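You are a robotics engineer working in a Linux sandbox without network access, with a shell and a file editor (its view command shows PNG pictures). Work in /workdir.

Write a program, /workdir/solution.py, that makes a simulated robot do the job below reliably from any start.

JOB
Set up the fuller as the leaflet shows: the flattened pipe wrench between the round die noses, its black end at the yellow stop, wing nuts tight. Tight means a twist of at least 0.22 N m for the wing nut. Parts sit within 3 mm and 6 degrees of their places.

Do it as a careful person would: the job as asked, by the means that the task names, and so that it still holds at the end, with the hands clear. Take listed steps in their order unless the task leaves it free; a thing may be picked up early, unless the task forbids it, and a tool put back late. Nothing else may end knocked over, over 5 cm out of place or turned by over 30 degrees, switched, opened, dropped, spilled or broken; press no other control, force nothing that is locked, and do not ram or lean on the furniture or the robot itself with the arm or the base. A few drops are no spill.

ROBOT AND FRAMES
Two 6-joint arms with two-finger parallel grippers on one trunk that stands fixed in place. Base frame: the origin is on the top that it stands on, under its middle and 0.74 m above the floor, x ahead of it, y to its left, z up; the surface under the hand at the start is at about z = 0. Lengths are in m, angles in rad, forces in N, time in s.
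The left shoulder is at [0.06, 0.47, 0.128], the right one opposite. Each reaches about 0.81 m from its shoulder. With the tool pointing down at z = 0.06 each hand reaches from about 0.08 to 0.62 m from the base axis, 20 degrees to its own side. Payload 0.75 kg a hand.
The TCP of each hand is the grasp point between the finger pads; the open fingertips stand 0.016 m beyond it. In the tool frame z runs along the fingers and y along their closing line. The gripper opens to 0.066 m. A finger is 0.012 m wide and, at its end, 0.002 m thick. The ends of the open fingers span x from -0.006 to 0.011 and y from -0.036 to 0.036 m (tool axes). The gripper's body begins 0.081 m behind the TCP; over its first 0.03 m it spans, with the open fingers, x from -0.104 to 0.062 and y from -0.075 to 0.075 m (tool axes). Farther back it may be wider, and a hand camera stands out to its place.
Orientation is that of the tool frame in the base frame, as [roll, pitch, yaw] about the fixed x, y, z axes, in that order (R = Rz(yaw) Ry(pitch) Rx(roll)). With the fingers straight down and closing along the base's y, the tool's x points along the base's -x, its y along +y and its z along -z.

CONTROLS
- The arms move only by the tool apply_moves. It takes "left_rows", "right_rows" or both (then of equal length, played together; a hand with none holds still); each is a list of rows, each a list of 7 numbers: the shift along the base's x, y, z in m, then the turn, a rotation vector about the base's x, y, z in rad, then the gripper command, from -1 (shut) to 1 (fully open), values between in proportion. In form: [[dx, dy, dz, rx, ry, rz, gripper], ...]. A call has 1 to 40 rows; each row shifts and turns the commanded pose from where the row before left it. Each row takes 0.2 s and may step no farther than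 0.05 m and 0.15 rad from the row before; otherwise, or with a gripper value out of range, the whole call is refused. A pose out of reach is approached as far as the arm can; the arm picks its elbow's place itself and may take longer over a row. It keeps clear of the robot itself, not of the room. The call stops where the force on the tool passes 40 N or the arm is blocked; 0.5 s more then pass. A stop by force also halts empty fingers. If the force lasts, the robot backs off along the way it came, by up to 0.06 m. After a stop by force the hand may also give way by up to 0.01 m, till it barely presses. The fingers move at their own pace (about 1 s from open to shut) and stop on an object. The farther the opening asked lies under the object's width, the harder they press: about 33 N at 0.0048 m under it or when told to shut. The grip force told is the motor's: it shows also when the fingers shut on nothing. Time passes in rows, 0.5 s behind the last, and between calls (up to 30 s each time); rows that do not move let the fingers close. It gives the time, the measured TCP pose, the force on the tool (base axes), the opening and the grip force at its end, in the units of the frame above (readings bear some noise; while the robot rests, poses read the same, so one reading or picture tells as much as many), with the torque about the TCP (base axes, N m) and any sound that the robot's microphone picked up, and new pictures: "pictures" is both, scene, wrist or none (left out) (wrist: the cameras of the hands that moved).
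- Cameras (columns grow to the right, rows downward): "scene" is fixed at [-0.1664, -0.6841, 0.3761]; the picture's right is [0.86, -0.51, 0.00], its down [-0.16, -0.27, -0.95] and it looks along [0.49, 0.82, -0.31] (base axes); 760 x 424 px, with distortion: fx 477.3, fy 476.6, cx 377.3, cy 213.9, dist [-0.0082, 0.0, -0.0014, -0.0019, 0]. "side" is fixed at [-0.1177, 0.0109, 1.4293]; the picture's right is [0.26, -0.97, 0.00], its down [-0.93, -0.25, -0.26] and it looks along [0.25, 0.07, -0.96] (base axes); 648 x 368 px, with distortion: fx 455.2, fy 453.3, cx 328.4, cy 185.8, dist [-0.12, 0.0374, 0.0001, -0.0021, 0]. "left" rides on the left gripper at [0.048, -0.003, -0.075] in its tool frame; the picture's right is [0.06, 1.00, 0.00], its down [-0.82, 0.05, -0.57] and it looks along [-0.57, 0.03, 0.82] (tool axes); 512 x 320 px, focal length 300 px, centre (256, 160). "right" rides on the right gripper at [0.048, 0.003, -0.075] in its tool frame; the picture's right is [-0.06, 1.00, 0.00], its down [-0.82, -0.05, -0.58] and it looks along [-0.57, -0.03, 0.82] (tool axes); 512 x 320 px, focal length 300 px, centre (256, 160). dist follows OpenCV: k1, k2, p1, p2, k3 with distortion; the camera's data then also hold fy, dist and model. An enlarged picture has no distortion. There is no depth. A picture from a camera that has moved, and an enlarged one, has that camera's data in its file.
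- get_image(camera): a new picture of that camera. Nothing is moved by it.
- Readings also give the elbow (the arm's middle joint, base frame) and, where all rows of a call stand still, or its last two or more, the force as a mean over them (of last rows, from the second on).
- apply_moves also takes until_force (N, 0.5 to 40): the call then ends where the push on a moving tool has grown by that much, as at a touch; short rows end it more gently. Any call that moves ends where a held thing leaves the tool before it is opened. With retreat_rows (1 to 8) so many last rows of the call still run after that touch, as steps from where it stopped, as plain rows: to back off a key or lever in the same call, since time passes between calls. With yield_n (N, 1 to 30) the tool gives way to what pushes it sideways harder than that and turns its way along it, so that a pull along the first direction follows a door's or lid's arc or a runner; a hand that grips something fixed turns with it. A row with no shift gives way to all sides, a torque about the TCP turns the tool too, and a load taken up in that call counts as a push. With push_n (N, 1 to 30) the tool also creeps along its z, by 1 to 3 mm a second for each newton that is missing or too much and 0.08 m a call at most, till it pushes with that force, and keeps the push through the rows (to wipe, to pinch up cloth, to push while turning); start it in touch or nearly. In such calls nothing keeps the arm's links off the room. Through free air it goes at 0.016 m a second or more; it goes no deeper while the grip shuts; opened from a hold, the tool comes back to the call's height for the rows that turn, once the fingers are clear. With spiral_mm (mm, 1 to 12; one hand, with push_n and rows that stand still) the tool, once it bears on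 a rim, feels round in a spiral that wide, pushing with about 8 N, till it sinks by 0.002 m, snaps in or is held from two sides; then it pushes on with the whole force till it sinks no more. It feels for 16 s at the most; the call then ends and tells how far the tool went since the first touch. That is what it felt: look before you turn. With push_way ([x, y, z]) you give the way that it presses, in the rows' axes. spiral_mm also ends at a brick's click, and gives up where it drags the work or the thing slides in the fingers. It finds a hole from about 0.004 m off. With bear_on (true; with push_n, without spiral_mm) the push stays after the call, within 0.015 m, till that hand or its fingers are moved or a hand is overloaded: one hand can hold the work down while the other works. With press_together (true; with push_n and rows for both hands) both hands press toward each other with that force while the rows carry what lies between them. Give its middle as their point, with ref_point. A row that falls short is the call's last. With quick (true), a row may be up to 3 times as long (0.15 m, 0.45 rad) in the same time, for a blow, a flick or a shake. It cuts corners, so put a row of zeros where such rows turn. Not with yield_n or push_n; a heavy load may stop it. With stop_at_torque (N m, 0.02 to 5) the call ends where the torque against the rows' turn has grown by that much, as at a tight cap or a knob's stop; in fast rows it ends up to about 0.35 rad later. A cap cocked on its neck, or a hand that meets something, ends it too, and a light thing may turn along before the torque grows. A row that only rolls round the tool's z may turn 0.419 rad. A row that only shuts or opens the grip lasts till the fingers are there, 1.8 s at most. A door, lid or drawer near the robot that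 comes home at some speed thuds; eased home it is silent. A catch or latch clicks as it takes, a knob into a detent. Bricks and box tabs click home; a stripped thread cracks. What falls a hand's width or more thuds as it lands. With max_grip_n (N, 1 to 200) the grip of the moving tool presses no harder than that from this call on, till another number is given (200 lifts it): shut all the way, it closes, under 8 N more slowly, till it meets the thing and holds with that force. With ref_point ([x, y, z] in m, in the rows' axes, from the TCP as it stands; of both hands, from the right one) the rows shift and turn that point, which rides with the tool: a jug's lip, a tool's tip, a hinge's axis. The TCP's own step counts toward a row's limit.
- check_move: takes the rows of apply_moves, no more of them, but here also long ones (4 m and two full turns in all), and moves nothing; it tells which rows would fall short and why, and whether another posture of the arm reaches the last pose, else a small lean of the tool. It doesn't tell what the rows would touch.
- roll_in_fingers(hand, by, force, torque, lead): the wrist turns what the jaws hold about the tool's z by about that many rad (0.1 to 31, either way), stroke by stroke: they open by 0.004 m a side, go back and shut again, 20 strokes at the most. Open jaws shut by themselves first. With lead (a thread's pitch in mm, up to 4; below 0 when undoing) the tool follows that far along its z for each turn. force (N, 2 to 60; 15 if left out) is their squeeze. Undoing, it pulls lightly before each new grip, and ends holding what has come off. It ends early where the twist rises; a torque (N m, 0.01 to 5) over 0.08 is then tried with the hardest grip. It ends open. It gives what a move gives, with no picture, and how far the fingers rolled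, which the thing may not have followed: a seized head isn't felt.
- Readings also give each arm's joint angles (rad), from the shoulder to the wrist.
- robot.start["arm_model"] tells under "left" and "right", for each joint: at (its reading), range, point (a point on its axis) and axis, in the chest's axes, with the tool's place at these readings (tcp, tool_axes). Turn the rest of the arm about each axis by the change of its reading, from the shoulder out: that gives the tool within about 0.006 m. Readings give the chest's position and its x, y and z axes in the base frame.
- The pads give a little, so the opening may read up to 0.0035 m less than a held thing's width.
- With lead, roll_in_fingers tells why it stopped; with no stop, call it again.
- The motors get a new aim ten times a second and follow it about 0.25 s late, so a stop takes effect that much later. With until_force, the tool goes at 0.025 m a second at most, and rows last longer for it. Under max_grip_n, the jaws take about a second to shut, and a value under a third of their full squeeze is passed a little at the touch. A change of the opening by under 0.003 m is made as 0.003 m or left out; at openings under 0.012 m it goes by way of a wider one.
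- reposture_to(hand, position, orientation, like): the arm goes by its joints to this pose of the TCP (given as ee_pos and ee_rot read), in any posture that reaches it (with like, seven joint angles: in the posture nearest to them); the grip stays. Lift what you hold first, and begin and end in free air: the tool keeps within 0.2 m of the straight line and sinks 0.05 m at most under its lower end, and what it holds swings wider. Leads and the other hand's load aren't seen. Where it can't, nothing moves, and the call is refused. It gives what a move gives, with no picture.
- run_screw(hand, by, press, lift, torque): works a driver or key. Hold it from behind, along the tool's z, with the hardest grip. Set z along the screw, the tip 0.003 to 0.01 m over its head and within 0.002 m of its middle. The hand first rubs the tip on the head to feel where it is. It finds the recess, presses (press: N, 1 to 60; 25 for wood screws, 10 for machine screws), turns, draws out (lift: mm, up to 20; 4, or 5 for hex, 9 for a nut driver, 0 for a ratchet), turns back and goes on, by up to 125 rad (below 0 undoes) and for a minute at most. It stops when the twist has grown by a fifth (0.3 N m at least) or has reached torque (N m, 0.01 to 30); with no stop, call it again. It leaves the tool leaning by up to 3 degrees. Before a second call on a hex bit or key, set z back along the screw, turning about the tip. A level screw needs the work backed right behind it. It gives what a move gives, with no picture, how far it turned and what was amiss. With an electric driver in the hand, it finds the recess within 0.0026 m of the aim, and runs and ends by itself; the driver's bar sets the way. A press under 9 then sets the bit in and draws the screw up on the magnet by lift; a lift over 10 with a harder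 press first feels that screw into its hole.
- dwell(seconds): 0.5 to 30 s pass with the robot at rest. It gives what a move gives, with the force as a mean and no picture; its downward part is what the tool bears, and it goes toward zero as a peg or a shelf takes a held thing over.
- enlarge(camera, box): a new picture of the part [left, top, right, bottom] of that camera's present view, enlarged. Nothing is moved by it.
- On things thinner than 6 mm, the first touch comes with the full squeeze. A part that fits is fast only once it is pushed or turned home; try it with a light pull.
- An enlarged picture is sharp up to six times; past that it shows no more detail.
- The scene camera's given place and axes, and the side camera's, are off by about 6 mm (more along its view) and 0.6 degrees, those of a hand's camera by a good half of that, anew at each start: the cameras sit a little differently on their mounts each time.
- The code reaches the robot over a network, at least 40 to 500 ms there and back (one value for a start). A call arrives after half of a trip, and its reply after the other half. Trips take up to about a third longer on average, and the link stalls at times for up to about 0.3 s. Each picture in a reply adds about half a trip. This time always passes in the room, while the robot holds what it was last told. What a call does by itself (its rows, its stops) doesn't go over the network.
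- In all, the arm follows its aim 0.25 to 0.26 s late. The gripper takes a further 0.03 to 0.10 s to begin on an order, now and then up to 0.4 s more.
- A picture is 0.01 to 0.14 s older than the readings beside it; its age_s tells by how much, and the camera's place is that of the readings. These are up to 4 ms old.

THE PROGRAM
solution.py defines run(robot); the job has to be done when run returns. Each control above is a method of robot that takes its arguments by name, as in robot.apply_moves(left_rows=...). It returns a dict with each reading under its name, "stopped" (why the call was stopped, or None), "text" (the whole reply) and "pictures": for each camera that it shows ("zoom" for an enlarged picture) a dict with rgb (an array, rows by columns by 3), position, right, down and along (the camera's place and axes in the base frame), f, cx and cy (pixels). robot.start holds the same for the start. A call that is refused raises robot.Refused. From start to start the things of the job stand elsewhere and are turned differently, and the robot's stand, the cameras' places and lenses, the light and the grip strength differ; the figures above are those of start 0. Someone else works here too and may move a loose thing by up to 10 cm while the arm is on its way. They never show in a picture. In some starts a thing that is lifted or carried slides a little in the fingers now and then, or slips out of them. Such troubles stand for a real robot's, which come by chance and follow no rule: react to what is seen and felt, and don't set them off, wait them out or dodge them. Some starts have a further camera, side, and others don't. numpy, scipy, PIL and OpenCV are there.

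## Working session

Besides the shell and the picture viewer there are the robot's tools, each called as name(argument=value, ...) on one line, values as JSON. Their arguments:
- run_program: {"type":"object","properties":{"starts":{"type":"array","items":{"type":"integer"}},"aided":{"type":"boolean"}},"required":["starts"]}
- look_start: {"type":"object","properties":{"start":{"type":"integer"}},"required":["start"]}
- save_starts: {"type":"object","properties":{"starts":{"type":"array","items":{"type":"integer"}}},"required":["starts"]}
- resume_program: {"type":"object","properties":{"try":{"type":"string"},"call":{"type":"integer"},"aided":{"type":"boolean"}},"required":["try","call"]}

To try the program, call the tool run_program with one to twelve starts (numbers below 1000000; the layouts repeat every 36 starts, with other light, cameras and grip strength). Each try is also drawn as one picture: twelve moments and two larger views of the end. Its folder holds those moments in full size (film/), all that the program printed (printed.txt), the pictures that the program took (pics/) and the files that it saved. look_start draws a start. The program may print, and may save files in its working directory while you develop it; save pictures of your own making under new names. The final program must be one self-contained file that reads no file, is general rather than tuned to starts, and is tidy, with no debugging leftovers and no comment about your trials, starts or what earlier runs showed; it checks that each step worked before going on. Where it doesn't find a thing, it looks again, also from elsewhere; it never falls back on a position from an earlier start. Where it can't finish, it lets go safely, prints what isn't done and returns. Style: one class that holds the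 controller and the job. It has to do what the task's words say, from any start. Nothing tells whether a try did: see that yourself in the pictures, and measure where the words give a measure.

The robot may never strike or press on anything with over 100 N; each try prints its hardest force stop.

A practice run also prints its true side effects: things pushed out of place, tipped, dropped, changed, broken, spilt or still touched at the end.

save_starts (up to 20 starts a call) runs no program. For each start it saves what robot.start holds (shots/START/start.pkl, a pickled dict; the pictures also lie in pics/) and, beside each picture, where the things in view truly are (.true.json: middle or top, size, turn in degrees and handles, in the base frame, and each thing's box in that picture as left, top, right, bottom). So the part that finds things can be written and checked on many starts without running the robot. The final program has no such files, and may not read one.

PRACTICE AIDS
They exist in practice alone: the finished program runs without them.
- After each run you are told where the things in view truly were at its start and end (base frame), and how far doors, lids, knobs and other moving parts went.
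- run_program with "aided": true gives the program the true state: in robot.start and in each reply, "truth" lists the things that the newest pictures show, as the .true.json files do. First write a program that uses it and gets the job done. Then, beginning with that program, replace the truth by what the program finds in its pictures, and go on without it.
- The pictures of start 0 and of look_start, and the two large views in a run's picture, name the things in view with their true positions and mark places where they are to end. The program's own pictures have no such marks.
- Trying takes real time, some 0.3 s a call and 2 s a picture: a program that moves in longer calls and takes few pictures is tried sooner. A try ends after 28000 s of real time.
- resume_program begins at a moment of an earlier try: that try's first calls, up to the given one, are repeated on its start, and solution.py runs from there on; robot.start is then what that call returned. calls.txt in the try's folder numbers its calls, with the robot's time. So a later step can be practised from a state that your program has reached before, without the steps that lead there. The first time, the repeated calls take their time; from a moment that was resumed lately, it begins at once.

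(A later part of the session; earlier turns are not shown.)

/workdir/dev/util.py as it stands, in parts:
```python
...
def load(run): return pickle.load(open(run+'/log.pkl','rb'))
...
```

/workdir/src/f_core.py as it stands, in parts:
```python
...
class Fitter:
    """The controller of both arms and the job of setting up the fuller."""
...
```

```bash
cd /workdir && cat src/e_parts.py src/f_core.py src/g_find.py dev/v.py dev/util.py
```

```text
# ---------------------------------------------------------------- the parts: how they may lie, are held, and are to end

def stance(model, down):
    """The model on the table, with one of its directions pointing down."""
    frame = pose(axes=Rotation.align_vectors([-Z], [unit(np.array(down, float))])[0].as_matrix())
    return nudged(frame, [0, 0, -carry(frame, model.corners)[:, 2].min()])


def kind_of(model, paint, downs=(-Z,), turns=1, pinches=(), goals=(), entry=0):
    """Turns: how many turns about z leave it alike. Pinches: the fingertips' middle, their closing line, the width
    between them and a cost. Goals: its poses on the base. Entry: how far it has to be lowered into them."""
    painted = model.faces[model.faces[:, 6] == paint]
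    return Record(model=model, paint=paint, key=painted[:, :3].mean(axis=0), area=len(painted) * (1.5 * model.spacing) ** 2 / 4,
                  stances=[stance(model, down) for down in downs], turns=turns, entry=entry * MM,
                  pinches=[(np.array(point) * MM, axis, width * MM, cost) for point, axis, width, cost in pinches],
                  goals=[pose(np.array(goal[:3]) * MM, turn(Z * sum(goal[3:]) * DEG)) for goal in goals])


def all_kinds():
    return {
        "short die": kind_of(die_shape(34, True), BLACK, (-Z, X, Y), 2, [((0, 0, 20), X, 14, 0), ((0, 0, 20), Y, 44, 1)], [(0, 0, 12)], 12.2),
        "stock rest": kind_of(rest_shape(), GREEN, (-Z, (1, 0, 0.16), (0, 1, -0.19), Z), 2, [((0, 0, 23), X, 14, 0), ((0, 0, 31), Y, 42, 1)],
                              [(FRONT_POCKET_X, 0, 12)], 12.2),
        "wrench": kind_of(wrench_shape(), RED, (-Z, Z, -Y), 1, [((19, 0, 5), Y, 24, 0)], [(-62.5, 0, 46, 180)], 14.7),
        "sleeve": kind_of(sleeve_shape(), STEEL, (-Z, X), 24, [((0, 0, 38), Y, 22, 0)], [(0, side * STUD_Y, 12) for side in BOTH], 80.3),
        "guide": kind_of(guide_shape(), BLUE, (-Z, Z, X), 2, [((0, 0, 17), Y, 55.6, 0), ((0, 0, 17), X, 25.6, 1)], [(0, 0, 66)], 26.3),
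        "wing nut": kind_of(nut_shape(), BRASS, (-Z, (0, 12.3, 8), Z), 2, [((0, 0, 4), Y, 20.4, 0)], [(0, side * STUD_Y, 78) for side in BOTH], 14.3),
        "long die": kind_of(die_shape(64, False), BLACK, (-Z, X, Y, Z), 2, [((0, 0, 52), X, 14, 0), ((0, 0, 52), Y, 44, 1)], [(0, 0, 50.5)], 41.5)}


RACK_SLOTS = {"short die": pose(np.array([-35, 40, 4]) * MM), "long die": pose(np.array([35, -40, 4]) * MM)}


# The spread of an arm's unknown errors: lasting joint offsets, passing ones, the tool's mounting, the arm's stand.
ARM_ERRORS = np.r_[np.array([0.7, 0.3, 0.3, 2.2, 1.6, 3.0, 0.05, 0.05, 0.07, 0.12, 0.2, 0.15]) * DEG,
                   [1 * MM] * 3, [0.15 * DEG] * 3, [1.5 * MM] * 3, [0.25 * DEG] * 3]
ALL_ERRORS = np.r_[ARM_ERRORS, ARM_ERRORS, 0.03, 0.03, 8 * DEG]
STICTION = np.array([5, 8, 6, 2, 1, 5]) * 1e-3
OPEN = 0.066
CONVINCING, FAINT = 0.42, 0.3


class Fitter:
    """The controller of both arms and the job of setting up the fuller."""

    def __init__(self, robot):
        self.robot, self.now = robot, robot.start
        self.hands = [self.new_hand("left", 1, 0), self.new_hand("right", -1, 24)]
        self.errors, self.doubt = np.zeros(len(ALL_ERRORS)), np.diag(ALL_ERRORS ** 2)
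        self.kinds = all_kinds()
        self.base, self.rack, self.leaflet = (Record(model=model, frame=None) for model in (base_shape(), rack_shape(), leaflet_shape()))
        self.parts = [Record(name=name, kind=kind, model=kind.model, frame=None, goal=None)
                      for name, kind in self.kinds.items() for _ in kind.goals]
        self.things = [Record(model=robot_shape(), frame=np.eye(4)), self.base, self.rack, self.leaflet] + self.parts

    def trace(self, *words):  # dev
        print("%.0f" % self.now["t"], *(np.round(word, 2) if isinstance(word, (float, np.ndarray, np.floating)) else word for word in words))  # dev

    # ------------------------------------------------------------ where the hands truly are

    def new_hand(self, name, side, first):
        hand = Record(name=name, side=side, arm=arm_of(self.now["arm_model"][name], self.now["chest position"]),
                      slots=np.arange(first, first + 24), slack=np.zeros(6), opening=OPEN, held=None)
        hand.mount = inverse(self.reading(hand)) @ camera_of(self.now["pictures"][name])
        hand.joints = backward(hand.arm, self.reading(hand))
        return hand

    def reading(self, hand):
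        return pose(self.now[hand.name + "_ee_pos"], Rotation.from_euler("xyz", self.now[hand.name + "_ee_rot"]).as_matrix())

    def corrections(self, hand):
        """The joint offsets, the stand's displacement and the tool's, as learnt from the pictures of the base."""
        lasting, passing, tool, stand = self.errors[hand.slots].reshape(4, 6)
        shoulder = pose(hand.arm.points[1])
        return lasting + passing, nudged(shoulder, stand) @ inverse(shoulder), nudged(np.eye(4), tool)

    def tool(self, hand, joints=None):
        """The true pose of the tool at these joint readings, or at the present ones."""
        offsets, stand, tool = self.corrections(hand)
        return stand @ forward(hand.arm, (hand.joints if joints is None else joints) + offsets)[0] @ tool

    def joints_for(self, hand, frame):
        offsets, stand, tool = self.corrections(hand)
        return backward(hand.arm, inverse(stand) @ frame @ inverse(tool)) - offsets

    def forget(self, hand, amount):
        """Let the passing offsets fade, as they do when the arm moves or its load changes."""
        keep = np.ones(len(self.errors))
        keep[hand.slots[6:12]] = np.exp(-amount)
        self.errors *= keep
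        self.doubt = self.doubt * np.outer(keep, keep) + np.diag((1 - keep ** 2) * ALL_ERRORS ** 2)

    def sway(self, view, point):
        """How each error would seem to move a thing at this point in the view."""
        hand = view.hand
        tool, axes, points = forward(hand.arm, view.joints + self.corrections(hand)[0])
        joints, turned = twists(axes, points, point), tool[:3, :3]
        result = np.zeros((6, len(self.errors)))
        result[:, hand.slots] = -np.c_[joints, joints, np.r_[turned, 0 * turned], twists(turned.T, tool[:3, 3], point),
                                       np.eye(6, 3), twists(np.eye(3), hand.arm.points[1], point)]
        return result

    def anchor(self, view, others=(), reach=0):
        """Fit the base in a view and learn the arm's errors from it."""
        base = self.base
        if coverage(view, base.model, base.frame, others)[1] < 0.08:
            return False
        sway = self.sway(view, base.frame[:3, 3])
        sway[[0, 1, 5], [-3, -2, -1]] = 1
        expected = sway @ self.doubt @ sway.T + np.diag(np.r_[[0.1 * MM] * 3, [0.03 * DEG] * 3] ** 2)
        prior = np.linalg.inv(expected)
        starts = [base.frame] + [frame for _, frame in slide(view, base.model, base.frame, reach or 10, others, 3 if reach else 1)]
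        reaches = (14, 10, 7, 5, 3, 2, 2) if reach else (5, 3, 2, 2)
        found = max((fit(view, base.model, start, base.frame, prior, reaches, others) for start in starts), key=lambda one: one.support)
        view.support = found.support
        if found.support < 0.42:
            return False
        gain = self.doubt @ sway.T @ prior
        change = gain @ gap(base.frame, found.frame)
        self.errors += change
        self.doubt -= gain @ (expected - np.linalg.inv(prior + found.seen)) @ gain.T
        base.frame = nudged(base.frame, [change[-3], change[-2], 0, 0, 0, change[-1]])
        view.frame = self.tool(view.hand, view.joints) @ view.hand.mount
        return True

    def view(self, hand, picture, joints, width):
        view = make_view(picture, self.tool(hand, joints) @ hand.mount, hand.mount, width, hand.table)
        view.hand, view.joints = hand, joints
        return view

    # ------------------------------------------------------------ finding things

    def others(self, *but):
        """Model and pose of everything that is known to stand about."""
        return [(thing.model, thing.frame) for thing in self.things if thing.frame is not None and not any(thing is one for one in but)]

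    def rate(self, view, model, frame, others):
        """A model fitted on the table near a pose, and how convincing that is."""
        prior = spread_of([8 * MM] * 2, 2 * MM, [1 * DEG] * 2, 8 * DEG)
        expected = nudged(frame, [0, 0, self.floor(model, frame) - carry(frame, model.corners)[:, 2].min()])
        found = fit(view, model, frame, expected, prior, (5, 3, 2, 2), others)
        painted, found.shown = coverage(view, model, found.frame, others)
        found.score = found.support * np.sqrt(painted)
        return found

    def floor(self, model, frame):
        return 0.0

    def spot(self, kind, views, others, stances=None, wanted=1, near=None):
        """Poses at which things of a kind show in the views, best first, each with its score."""
        leads, finds, tried = [], [], []
        for view in views:
            for middle, area in patches(view, kind.paint, others):
                place = on_level(view, middle[None], kind.key[2])[0]
                distance = length(place - view.frame[:3, 3])
                share = area * (distance / view.focal) ** 2 / kind.area
                within = -0.17 < place[0] < 0.6 and abs(place[1]) < 0.65 if near is None else length(place[:2] - near[0][:2]) < near[1]
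                if 0.15 < share < 2.2 and distance < 0.7 and within:
                    leads.append((min(share, 0.9) / distance, view, middle, place, np.sqrt(area)))
        for _, view, middle, place, size in sorted(leads, key=lambda lead: -lead[0]):
            if sum(length(place - other) < 0.025 for other in tried) >= 3 or len(tried) >= 12 * wanted:
                continue
            if any(score > CONVINCING and length(place[:2] - carry(frame, kind.key)[:2]) < 0.02 + np.sqrt(kind.area) / 2 for score, frame in finds):
                continue
            tried.append(place)
            guesses = []
            for lying in stances or kind.stances[:1]:
                period = 2 * np.pi / (kind.turns if lying[2, 2] > 0.9 else min(kind.turns, 2) if kind.turns > 2 else 1)
                for yaw in np.arange(0, period - 1e-6, 15 * DEG):
                    frame = spun(Z * yaw) @ lying
                    key = carry(frame, kind.key)
                    frame = nudged(frame, on_level(view, middle[None], key[2])[0] - key)
                    guesses += slide(view, kind.model, frame, max(10, 0.55 * size), others)
            guesses.sort(key=lambda guess: -guess[0])
            fits = [self.rate(view, kind.model, fit(view, kind.model, frame, frame, spread_of([0.02] * 2, 2 * MM, [1 * DEG] * 2, 15 * DEG),
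                                                    (12, 8, 5) if size > 25 else (5,), others).frame, others) for _, frame in guesses[:4]]
            if fits:
                finds.append(self.confirm(kind.model, max(fits, key=lambda found: found.score * found.shown ** 0.25).frame, views, others))
        finds.sort(key=lambda find: -find[0])
        return [find for index, find in enumerate(finds)
                if all(length(carry(find[1], kind.key) - carry(better[1], kind.key)) > 0.02 for better in finds[:index])]

    def confirm(self, model, frame, views, others):
        """The score of a pose over all views that show it, and that pose as the best of them sees it."""
        fits = []
        for view in views:
            distance = length(frame[:3, 3] - view.frame[:3, 3])
            if distance < 0.7 and coverage(view, model, frame, others)[1] > 0.35:
                found = self.rate(view, model, frame, others)
                fits.append((found.shown ** 2 * (0.4 / max(distance, 0.2)) ** 2, found))
        if not fits:
            return 0.0, frame
        score = sum(weight * found.score for weight, found in fits) / (sum(weight for weight, _ in fits) + 0.15)
        return score, max(fits, key=lambda one: one[0] * one[1].score ** 2)[1].frame

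    def find_base(self, views):
        """Find the base in the views and calibrate both arms on it."""
        kind = kind_of(self.base.model, BLUE)
        finds = [(score, frame, view) for view in views for score, frame in self.spot(kind, [view], [])[:1]]
        for _, frame, first in sorted(finds, key=lambda find: -find[0])[:3]:
            self.base.frame = pose(frame[:3, 3] * (1, 1, 0), turn(Z * angle_about(Z, X, frame[:3, 0])))
            self.errors[:] = 0
            for reach in (45, 0):
                self.doubt, anchored = np.diag(ALL_ERRORS ** 2), set()
                for view in sorted(views, key=lambda view: view is not first):
                    self.forget(view.hand, 9)
                    view.frame = self.tool(view.hand, view.joints) @ view.hand.mount
                    if coverage(view, self.base.model, self.base.frame)[1] > 0.25 and self.anchor(view, reach=reach):
                        anchored.add(view.hand.name)
            for view in views:
                self.forget(view.hand, 9)
                view.frame = self.tool(view.hand, view.joints) @ view.hand.mount
            if len(anchored) == 2:
                return True
        self.base.frame = None
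        return False

    def find_parts(self, views):
        """Look in the views for whatever has not been found yet."""
        if self.leaflet.frame is None:
            self.leaflet.frame = find_leaflet(views)
        if self.rack.frame is None:
            full = kind_of(rack_shape([(self.kinds[name].model, slot) for name, slot in RACK_SLOTS.items()]), WOOD)
            for score, frame in self.spot(full, views, self.others())[:1]:
                self.trace("rack", score)  # dev
                if score > FAINT:
                    self.rack.frame = frame
                    for part in self.parts:
                        if part.name in RACK_SLOTS:
                            part.frame = frame @ RACK_SLOTS[part.name]
        for name in ("guide", "wrench", "stock rest", "wing nut", "sleeve", "short die", "long die"):
            missing = [part for part in self.parts if part.name == name and part.frame is None]
            if missing:
                finds = self.spot(self.kinds[name], views, self.others(), wanted=len(missing))
                self.trace(name, [round(float(score), 2) for score, _ in finds[:4]])  # dev
                for part, (score, frame) in zip(missing, finds):
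                    if score > FAINT:
                        part.frame = frame
        return all(thing.frame is not None for thing in self.parts)
import sys,time; sys.path.insert(0,'/workdir/dev')
from util import *
for f in('a_geometry','b_models','c_vision'): exec(compile(open(f'/workdir/src/{f}.py').read(),f,'exec'))
def tool_of(r,h): return pose(r[h+'_ee_pos'],Rotation.from_euler('xyz',r[h+'_ee_rot']).as_matrix())
def hand_pics(L,h): return [(tag,r,r['pictures'][h] if h in r['pictures'] else r['pictures']['zoom']) for tag,r in L[1:] if h in r.get('pictures',{}) or ('zoom' in r.get('pictures',{}) and r.get('hand')==h and tag[0]=='Z')]
def draw(view,items,sc=1,others=()):
    im=np.clip(255*(np.clip(view.rgb,0,9)*np.array([.72,.6,.44]))**0.8,0,255).astype(np.uint8); im=cv2.resize(im,None,fx=sc,fy=sc,interpolation=cv2.INTER_CUBIC)
    for m,T in items:
        for u in (outline(view,m,T,others).pixels+.5)*sc-.5: cv2.circle(im,(int(u[0]*16),int(u[1]*16)),8,(255,0,255),-1,cv2.LINE_AA,4)
    return im
def setup(L,h):
    P=[x for x in hand_pics(L,h) if x[2]['f']<301 and x[1][h+'_width']>0.064]
    m0=inverse(tool_of(P[0][1],h))@camera_of(P[0][2]); m=fit_mount([p for _,_,p in P[:6]],m0,0.066)
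    px=np.vstack([p['rgb'][:90:3,::3].reshape(-1,3) for _,_,p in P[:9]]).astype(float); k=(px[:,0]>px[:,2]*1.08)
    return m0,m,table_colour([p for _,_,p in P[:9]])
_src=''.join(open(f).read() for f in sorted(glob.glob('/workdir/src/[d-z]*.py'))); open('/tmp/rest_src.py','w').write(_src); exec(compile(_src,'/tmp/rest_src.py','exec'))
def truth_frames(st):
    out=[]
    for t in st['truth']:
        n=t['name']; k={'die guide':('guide',90),'stock rest':('rest',90),'flattened pipe wrench':('wrench',-90),'spacer sleeve':('sleeve',0),'wing nut':('nut',0),'short round-nosed die':('short',90),'long round-nosed die':('long',90),'leaflet':('leaflet',90)}.get(n)
        if k is None: continue
        T=pose([*t['centre'][:2],0.004 if k[0] in('short','long') else 0],turn(Z*(t['yaw']+k[1])*DEG))
        if k[0]=='wrench': T=T@pose([0,-0.011,0])
        out.append((k[0],T))
        if k[0]=='short': out.append(('rack',pose([t['centre'][0]+.035,t['centre'][1]-.04,0])))
    return out
def calibrated(d):
    L=load(d); st=L[0][1]; F=Fitter(Record(start=st)); V=[]
    t=[t for t in st['truth'] if t['name'].startswith('short round')][0]['centre']; F.base.frame=pose([t[0]+.031,t[1]+.28,0])
    for hand in F.hands:
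        m0,hand.mount,hand.table=setup(L,hand.name)
        for tag,r,p in hand_pics(L,hand.name):
            V.append(F.view(hand,p,backward(hand.arm,tool_of(r,hand.name)),r[hand.name+'_width'])); V[-1].tag=tag
    for rnd in(0,1):
        F.doubt=np.diag(ALL_ERRORS**2); n=0
        for v in V:
            F.forget(v.hand,9); v.frame=F.tool(v.hand,v.joints)@v.hand.mount
            if coverage(v,F.base.model,F.base.frame)[1]>.3 and (rnd or v.tag=='survey'): n+=F.anchor(v,reach=0 if rnd else 45)
    for v in V: F.forget(v.hand,9); v.frame=F.tool(v.hand,v.joints)@v.hand.mount
    return F,V,truth_frames(st)
import pickle,glob,cv2,numpy as np
def last_run(): return sorted(glob.glob('/workdir/runs/*'))[-1]
def load(run): return pickle.load(open(run+'/log.pkl','rb'))
def pics(log): 
    out=[]
    for tag,r in log[1:]:
        for c,p in r.get('pictures',{}).items(): out.append((tag,r,p))
    return out
def sheet(ims,cols,path,scale=1,labels=None):
    h,w=ims[0].shape[:2]
    ims=[cv2.resize(np.ascontiguousarray(i[:,:,::-1]),(int(w*scale),int(h*scale)),interpolation=cv2.INTER_CUBIC if scale>1 else cv2.INTER_AREA) for i in ims]
    if labels is not None:
        for i,l in zip(ims,labels): cv2.putText(i,str(l),(4,14),0,0.5,(0,255,255),1)
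    while len(ims)%cols: ims.append(ims[0]*0)
    cv2.imwrite(path,np.vstack([np.hstack(ims[r:r+cols]) for r in range(0,len(ims),cols)]))
```

```bash
cd /workdir && cat solution.py && cat dev/t_find.py && ls runs && ls shots/0 shots/0/* | head -30
```

```text
import itertools
from types import SimpleNamespace as Record

import cv2
import numpy as np
from scipy.spatial import ConvexHull
from scipy.spatial.transform import Rotation

MM = 0.001
DEG = np.pi / 180
X, Y, Z = np.eye(3)


# ---------------------------------------------------------------- poses (4 x 4 matrices)

def turn(vector):
    return cv2.Rodrigues(np.asarray(vector, float))[0]


def turn_vector(matrix):
    return Rotation.from_matrix(matrix).as_rotvec()


def pose(place=(0, 0, 0), axes=None):
    result = np.eye(4)
    result[:3, 3] = place
    if axes is not None:
        result[:3, :3] = axes
    return result


def spun(vector):
    return pose(axes=turn(vector))


def inverse(frame):
    return pose(-frame[:3, :3].T @ frame[:3, 3], frame[:3, :3].T)


def carry(frame, points):
    return np.asarray(points) @ frame[:3, :3].T + frame[:3, 3]


def nudged(frame, step):
    """The frame shifted by step[:3] and turned about its own origin by step[3:]."""
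    step = np.r_[step, np.zeros(6 - len(step))]
    return pose(frame[:3, 3] + step[:3], turn(step[3:]) @ frame[:3, :3])


def gap(start, end):
    """The step that nudges start onto end."""
    return np.r_[end[:3, 3] - start[:3, 3], turn_vector(end[:3, :3] @ start[:3, :3].T)]


def skew(vector):
    return np.cross(np.eye(3), vector)


def length(vector):
    return float(np.linalg.norm(vector))


def unit(vectors):
    return vectors / (np.linalg.norm(vectors, axis=-1, keepdims=True) + 1e-12)


# ---------------------------------------------------------------- shapes built of convex solids

def solid(points_mm, paint):
    points = np.asarray(points_mm, float) * MM
    hull = ConvexHull(points)
    _, first, face_of = np.unique(hull.equations.round(6) + 0.0, axis=0, return_index=True, return_inverse=True)
    return Record(points=points, hull=hull, planes=hull.equations[first], face_of=face_of.ravel(), paint=paint)


def block(xs, ys, zs, paint):
    return solid(list(itertools.product(xs, ys, zs)), paint)


def circle(radius, sides=32):
    angles = np.arange(sides) * 2 * np.pi / sides
    return radius * np.c_[np.cos(angles), np.sin(angles)]


def post(x, y, rings, paint, sides=32):
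    """An upright round solid through rings of (radius, height)."""
    return solid([(x + u, y + v, z) for radius, z in rings for u, v in circle(radius, sides)], paint)


def collar(x, inner, outer, zs, paint):
    """Four walls round a rectangular opening; inner and outer are half sizes."""
    walls = [block((x + s * inner[0], x + s * outer[0]), (-outer[1], outer[1]), zs, paint) for s in (1, -1)]
    return walls + [block((x - inner[0], x + inner[0]), (s * inner[1], s * outer[1]), zs, paint) for s in (1, -1)]


def depth_in(piece, points):
    return -(points @ piece.planes[:, :3].T + piece.planes[:, 3]).max(axis=1)


def covered(solids, points):
    return np.any([depth_in(piece, points) > 0 for piece in solids] + [np.zeros(len(points), bool)], axis=0)


def edge_samples(piece, others, spacing):
    """Rows of point, direction and the two face normals, along those edges of a solid that show."""
    rows = []
    for facet, corners in enumerate(piece.hull.simplices):
        for corner, neighbour in enumerate(piece.hull.neighbors[facet]):
            one, two = piece.face_of[facet], piece.face_of[neighbour]
            if one < two:
                a, b = piece.points[np.delete(corners, corner)]
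                count = int(length(b - a) / spacing + 0.4321) or 1
                for share in (np.arange(count) + 0.5) / count:
                    rows.append(np.r_[a + share * (b - a), unit(b - a), piece.planes[one, :3], piece.planes[two, :3]])
    rows = np.array(rows)
    points, normals, hair = rows[:, :3], (rows[:, 6:9], rows[:, 9:]), 0.03 * MM
    alike = [other for other in others if other.paint == piece.paint]
    shows = np.zeros(len(rows), bool)
    for normal, other in (normals, normals[::-1]):
        outward = unit(other - normal * (other * normal).sum(axis=1, keepdims=True))
        bare = ~covered(others, points + hair * (normal - 3 * outward))
        flush = covered(alike, points + hair * (3 * outward - normal)) & ~covered(others, points + hair * (3 * outward + normal))
        shows |= bare & ~flush
    return rows[shows]


def face_samples(piece, others, spacing):
    """Rows of point and normal, spread evenly over the bare faces of a solid."""
    corners = piece.points[piece.hull.simplices]
    areas = np.linalg.norm(np.cross(corners[:, 1] - corners[:, 0], corners[:, 2] - corners[:, 0]), axis=1) / 2
    count = int(areas.sum() / spacing ** 2) + 4
    facets = np.searchsorted(np.cumsum(areas), (np.arange(count) + 0.5) / count * areas.sum())
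    u, v = np.sqrt(np.arange(1, count + 1) * 0.7548777 % 1), np.arange(1, count + 1) * 0.5698403 % 1
    points = np.einsum("nk,nkd->nd", np.c_[1 - u, u * (1 - v), u * v], corners[facets])
    normals = piece.hull.equations[facets, :3]
    return np.c_[points, normals][~covered(others, points + 0.03 * MM * normals)]


def shape(solids, bores=(), spacing=2.0):
    """A thing's model. Bores are the mouths of round holes: (x, y, z, radius, 1 if facing up or else -1)."""
    spacing *= MM
    edges, faces = [], []
    for piece in solids:
        others = [other for other in solids if other is not piece]
        edges.append(np.insert(edge_samples(piece, others, spacing), 12, piece.paint, axis=1))
        faces.append(np.insert(face_samples(piece, others, 1.5 * spacing), 6, piece.paint, axis=1))
    faces, ring = np.vstack(faces), np.c_[circle(1, 24), np.zeros(24)]
    for x, y, z, radius, facing in bores:
        centre = np.array([x, y, z]) * MM
        edges.append(np.c_[centre + radius * MM * ring, np.cross(Z, ring), np.tile(facing * Z, (24, 1)), -ring, np.full(24, solids[0].paint)])
        faces = faces[np.linalg.norm(faces[:, :3] - centre, axis=1) > radius * MM]
    edges = np.vstack(edges)
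    corners = np.vstack([piece.points for piece in solids])
    return Record(solids=solids, edges=edges, smooth=(edges[:, 6:9] * edges[:, 9:12]).sum(axis=1) > 0.9, faces=faces,
                  corners=corners[ConvexHull(corners).vertices], middle=faces[:, :3].mean(axis=0), spacing=spacing)


def hidden(solids, points, eye):
    """Which points have one of the solids between them and the eye."""
    result = np.zeros(len(points), bool)
    for piece in solids:
        near = points @ piece.planes[:, :3].T + piece.planes[:, 3] + 0.05 * MM
        far = piece.planes[:, :3] @ eye + piece.planes[:, 3] + 0.05 * MM
        share = near / np.where(near == far, 1e-12, near - far)
        enter = np.where(near > 0, np.where(far > 0, 2, share), 0).max(axis=1)
        leave = np.where((near <= 0) & (far > 0), share, 1).min(axis=1)
        result |= enter < leave
    return result


# ---------------------------------------------------------------- an arm's geometry

JOINTS = [0, 1, 3, 4, 5, 6]
DOWN = np.diag([-1.0, 1.0, -1.0])


def angle_about(axis, start, end):
    return np.arctan2(axis @ skew(start) @ end, start @ end - (axis @ start) * (axis @ end))


def forward(arm, joints):
    """The tool's pose, and for each joint its axis and a point on it."""
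    moved, axes, points = np.eye(4), [], []
    for axis, point, angle in zip(arm.axes, arm.points, joints):
        axes.append(moved[:3, :3] @ axis)
        points.append(carry(moved, point))
        rotation = turn(axis * angle)
        moved = moved @ pose(point - rotation @ point, rotation)
    return moved @ arm.tool, np.array(axes), np.array(points)


def arm_of(model, chest):
    """The arm with all its joints at zero."""
    u, _, v = np.linalg.svd(np.transpose(model["tool_axes"]))
    arm = Record(axes=unit(np.array(model["axis"])[JOINTS]), points=np.array(model["point"])[JOINTS] + chest,
                 tool=pose(np.add(model["tcp"], chest), u @ v))
    tool, axes, points = forward(arm, -np.array(model["at"])[JOINTS])
    return Record(axes=axes, points=points, tool=tool, limits=np.array(model["range"])[JOINTS], wrist=carry(inverse(tool), points[4]))


def backward(arm, tool):
    """The joint angles, elbow up, that bring the tool to a pose; out of reach the elbow comes out straight."""
    axes, (_, shoulder, elbow, _, wrist, _) = arm.axes, arm.points
    reach = carry(tool, arm.wrist) - shoulder
    waist = angle_about(axes[0], wrist - shoulder, reach)
    upper, lower = elbow - shoulder, wrist - elbow
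    cosine = (reach @ reach - upper @ upper - lower @ lower) / (2 * length(upper) * length(lower))
    bend = np.arccos(np.clip(cosine, -1, 1)) - angle_about(axes[2], upper, lower)
    lift = angle_about(axes[1], upper + turn(axes[2] * bend) @ lower, turn(-axes[0] * waist) @ reach)
    rest = turn(-axes[2] * bend) @ turn(-axes[1] * lift) @ turn(-axes[0] * waist) @ tool[:3, :3] @ arm.tool[:3, :3].T
    pointing = rest @ axes[5]
    twist = angle_about(axes[3], skew(axes[4]) @ axes[5], pointing)
    pitch = angle_about(axes[4], axes[5], turn(-axes[3] * twist) @ pointing)
    roll = angle_about(axes[5], axes[4], turn(-axes[4] * pitch) @ turn(-axes[3] * twist) @ rest @ axes[4])
    return np.array([waist, lift, bend, twist, pitch, roll])


def twists(axes, points, at):
    """The step of a frame at a point for a turn about each of the axes."""
    return np.r_[np.cross(axes, at - points).T, axes.T]
import pickle
def run(robot):
    st=robot.start; rng=np.random.default_rng(0); log=[]
    arms={h:arm_of(st['arm_model'][h],np.array(st['chest position'])) for h in('left','right')}; cmd={}
    for h,s in(('left',1),('right',-1)):
        T=pose([0.3,0.4*s,0.25],DOWN); r=robot.reposture_to(hand=h,position=T[:3,3].tolist(),orientation=Rotation.from_matrix(DOWN).as_euler('xyz').tolist()); cmd[h]=T
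    def go(Q,rest=0,**kw):
        rows={}; T={h:forward(arms[h],Q[h])[0] for h in Q}; g={h:gap(cmd[h],T[h]) for h in Q}
        n=int(max(max(length(v[:3])/0.04,length(v[3:])/0.13) for v in g.values()))+1
        r=robot.apply_moves(**{h+'_rows':[(g[h]/n).tolist()+[1]]*n+[[0]*6+[1]]*rest for h in Q},**kw); cmd.update(T)
        if [k for k in r if 'reach' in k]: print('clamped')
        log.append((Q,rest,{k:v for k,v in r.items() if k!='pictures'})); return r
    for rad,z,tilt,yaw in((0.25,0.1,0,0),(0.35,0.2,20,60),(0.42,0.12,-10,-90),(0.50,0.14,0,30),(0.55,0.13,0,0),(0.56,0.17,-35,150)):
        Q0={h:backward(arms[h],pose(np.array([0.06,0.47*s,z])+turn(Z*-s*0.15)@[rad,0,0],turn(Y*tilt*DEG)@turn(Z*yaw*DEG)@DOWN)) for h,s in(('left',1),('right',-1))}
        go(Q0); go(Q0); go(Q0,3)
        for k in range(22):
            d=rng.uniform(-1,1,6)*np.array([12,16,22,14,14,20])*1e-3
            Q={h:Q0[h]+d for h in Q0}; go(Q)
            if k%7==0: go(Q,1)
    r=robot.apply_moves(left_rows=[[0]*6+[1]],pictures='wrist'); print(list(r['pictures'])); print(list(robot.get_image(camera='left')))
    for h,s in(('left',1),('right',-1)):
        for e in(0.5,0.45,0.4,0.35,0.3,0.25):
            q=backward(arms[h],cmd[h]); q[1]+=(q[2]-e)/2; q[2]=e; print(e,robot.check_move(**{h+'_rows':[gap(cmd[h],forward(arms[h],q)[0]).tolist()+[1]]})['text'][:60]) if h=='left' else 0
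    pickle.dump((st['arm_model'],st['chest position'],log),open('log.pkl','wb'))
exec(open('/workdir/dev/v.py').read())
np.set_printoptions(linewidth=220,suppress=True,precision=2)
NM={'guide':'guide','stock rest':'rest','wrench':'wrench','sleeve':'sleeve','wing nut':'nut','short die':'short','long die':'long'}
for s in sys.argv[1:]:
    d=f'/workdir/runs/008_start{s}'; L=load(d); st=L[0][1]; t0=time.time(); F=Fitter(Record(start=st)); V=[]; out=[]; F.trace=lambda *a: out.append(a)
    for hand in F.hands:
        m0,hand.mount,hand.table=setup(L,hand.name)
        V+=[F.view(hand,p,backward(hand.arm,tool_of(r,hand.name)),r[hand.name+'_width']) for tag,r,p in hand_pics(L,hand.name) if tag=='survey']
    t1=time.time(); ok=F.find_base(V); t2=time.time(); ok2=F.find_parts(V); TR=truth_frames(st); E=[]
    for p in F.parts+[Record(name='leaflet',frame=F.leaflet.frame,kind=Record(turns=1))]:
        c=[T for n,T in TR if n==NM.get(p.name,p.name)]
        if p.frame is None: E.append('MISSING '+p.name)
        elif c:
            g=min((gap(T,p.frame) for T in c),key=lambda g:length(g[:3])); per=360/p.kind.turns; E.append('%.0f/%.0f'%(length(g[:2])*1e3,(np.degrees(g[5])+per/2)%per-per/2))
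    print(s,ok,ok2,'t %.0f %.0f %.0f'%(t1-t0,t2-t1,time.time()-t2),E); print('    ',[(a[:4],np.round(b,2).tolist()) for a,b in out])
    sheet([draw(v,F.others()) for v in V[::2]],3,f'/tmp/f{s}.png')
003_start3
004_start3
005_start3
005_start39
006_start25
006_start26
006_start29
006_start5
007_start25
007_start26
007_start31
008_start0
008_start11
008_start2
008_start20
008_start22
008_start27
008_start30
008_start32
008_start34
008_start5
008_start7
008_start8
009_start25
009_start3
009_start5
shots/0/start.pkl

shots/0:
pics
start.pkl

shots/0/pics:
000_left.json
000_left.png
000_left.true.json
000_right.json
000_right.png
000_right.true.json
000_scene.json
000_scene.png
000_scene.true.json
000_side.json
000_side.png
000_side.true.json
```

View /workdir/start0/pics/000_scene.png

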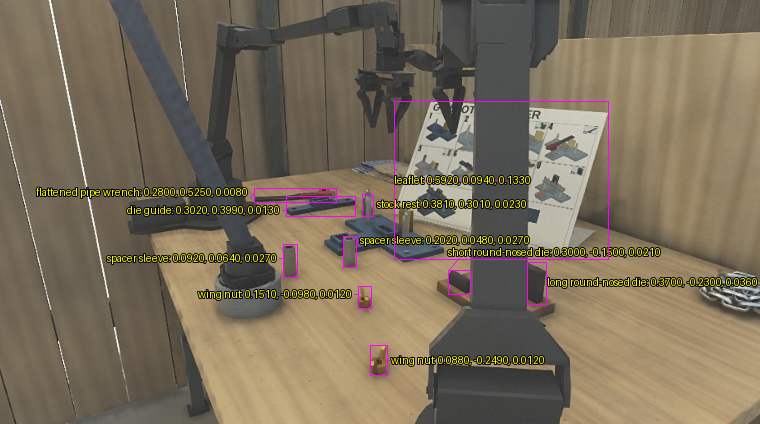

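View /workdir/start0/pics/000_side.png

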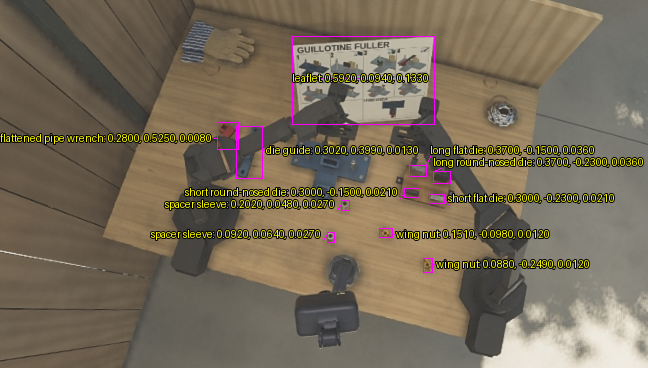

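```bash
cd /workdir && ls runs/008_start0 runs/008_start0/film; ls runs/008_start0/pics | head -12; head -12 runs/008_start0/calls.txt | cut -c1-200; df -h /workdir | tail -1; du -sh runs; python3 - <<'E'
import pickle,numpy as np
s=pickle.load(open('shots/0/start.pkl','rb')); print(list(s.keys()))
exec(open('dev/v.py').read())
F=Fitter(Record(start=s)); np.set_printoptions(precision=3,suppress=True)
for h in F.hands: print(h.arm.limits.T,h.arm.wrist,h.arm.points,h.arm.axes,h.joints,sep='\n')
E
```

```text
runs/008_start0:
calls.txt
film
film.png
log.pkl
pics
printed.txt
solution.py

runs/008_start0/film:
00_0s.png
01_6s.png
02_16s.png
03_22s.png
04_32s.png
05_38s.png
06_50s.png
07_56s.png
08_68s.png
09_73s.png
10_86s.png
11_86s.png
000_left.json
000_left.png
000_right.json
000_right.png
000_scene.json
000_scene.png
000_side.json
000_side.png
001_left.json
001_left.png
001_right.json
001_right.png
1 2.2 s apply_moves
2 4.0 s apply_moves
3 4.9 s apply_moves
4 5.9 s apply_moves
5 7.7 s apply_moves
6 9.4 s apply_moves
7 11.2 s apply_moves
8 13.0 s apply_moves
9 14.7 s apply_moves
10 16.5 s apply_moves
11 16.6 s check_move
12 16.8 s check_move
/dev/vda        252G  2.7G   79G   4% /
845M	runs
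['stopped', 'text', 't', 'left_ee_pos', 'left_ee_rot', 'left_ft_force', 'left_moment', 'left_width', 'left_grip_force', 'left_joint angles', 'left_elbow', 'right_ee_pos', 'right_ee_rot', 'right_ft_force', 'right_moment', 'right_width', 'right_grip_force', 'right_joint angles', 'right_elbow', 'chest position', 'chest axes', 'pictures', 'arm_model']
[[-3.054 -1.815  0.035 -3.054 -1.833 -3.054]
 [ 3.054  1.222  3.107  3.054  2.199  3.054]]
[-0.  -0.  -0.2]
[[0.06  0.47  0.08 ]
 [0.06  0.47  0.128]
 [0.12  0.47  0.428]
 [0.12  0.47  0.628]
 [0.12  0.47  0.728]
 [0.12  0.47  0.833]]
[[ 0.  0. -1.]
 [-0.  1.  0.]
 [-0.  1.  0.]
 [-0. -0. -1.]
 [-0.  1. -0.]
 [-0.  0. -1.]]
[0.897 0.259 1.161 0.001 1.745 0.89 ]
[[-3.054 -1.815  0.035 -3.054 -1.833 -3.054]
 [ 3.054  1.222  3.107  3.054  2.199  3.054]]
[-0.  -0.  -0.2]
[[ 0.06  -0.47   0.08 ]
 [ 0.06  -0.47   0.128]
 [ 0.12  -0.47   0.428]
 [ 0.119 -0.47   0.628]
 [ 0.119 -0.47   0.728]
 [ 0.12  -0.47   0.833]]
[[ 0.  0.  1.]
 [-0.  1.  0.]
 [-0.  1. -0.]
 [ 0. -0.  1.]
 [-0.  1.  0.]
 [-0. -0.  1.]]
[0.919 0.396 0.879 0.003 1.891 0.912]
```

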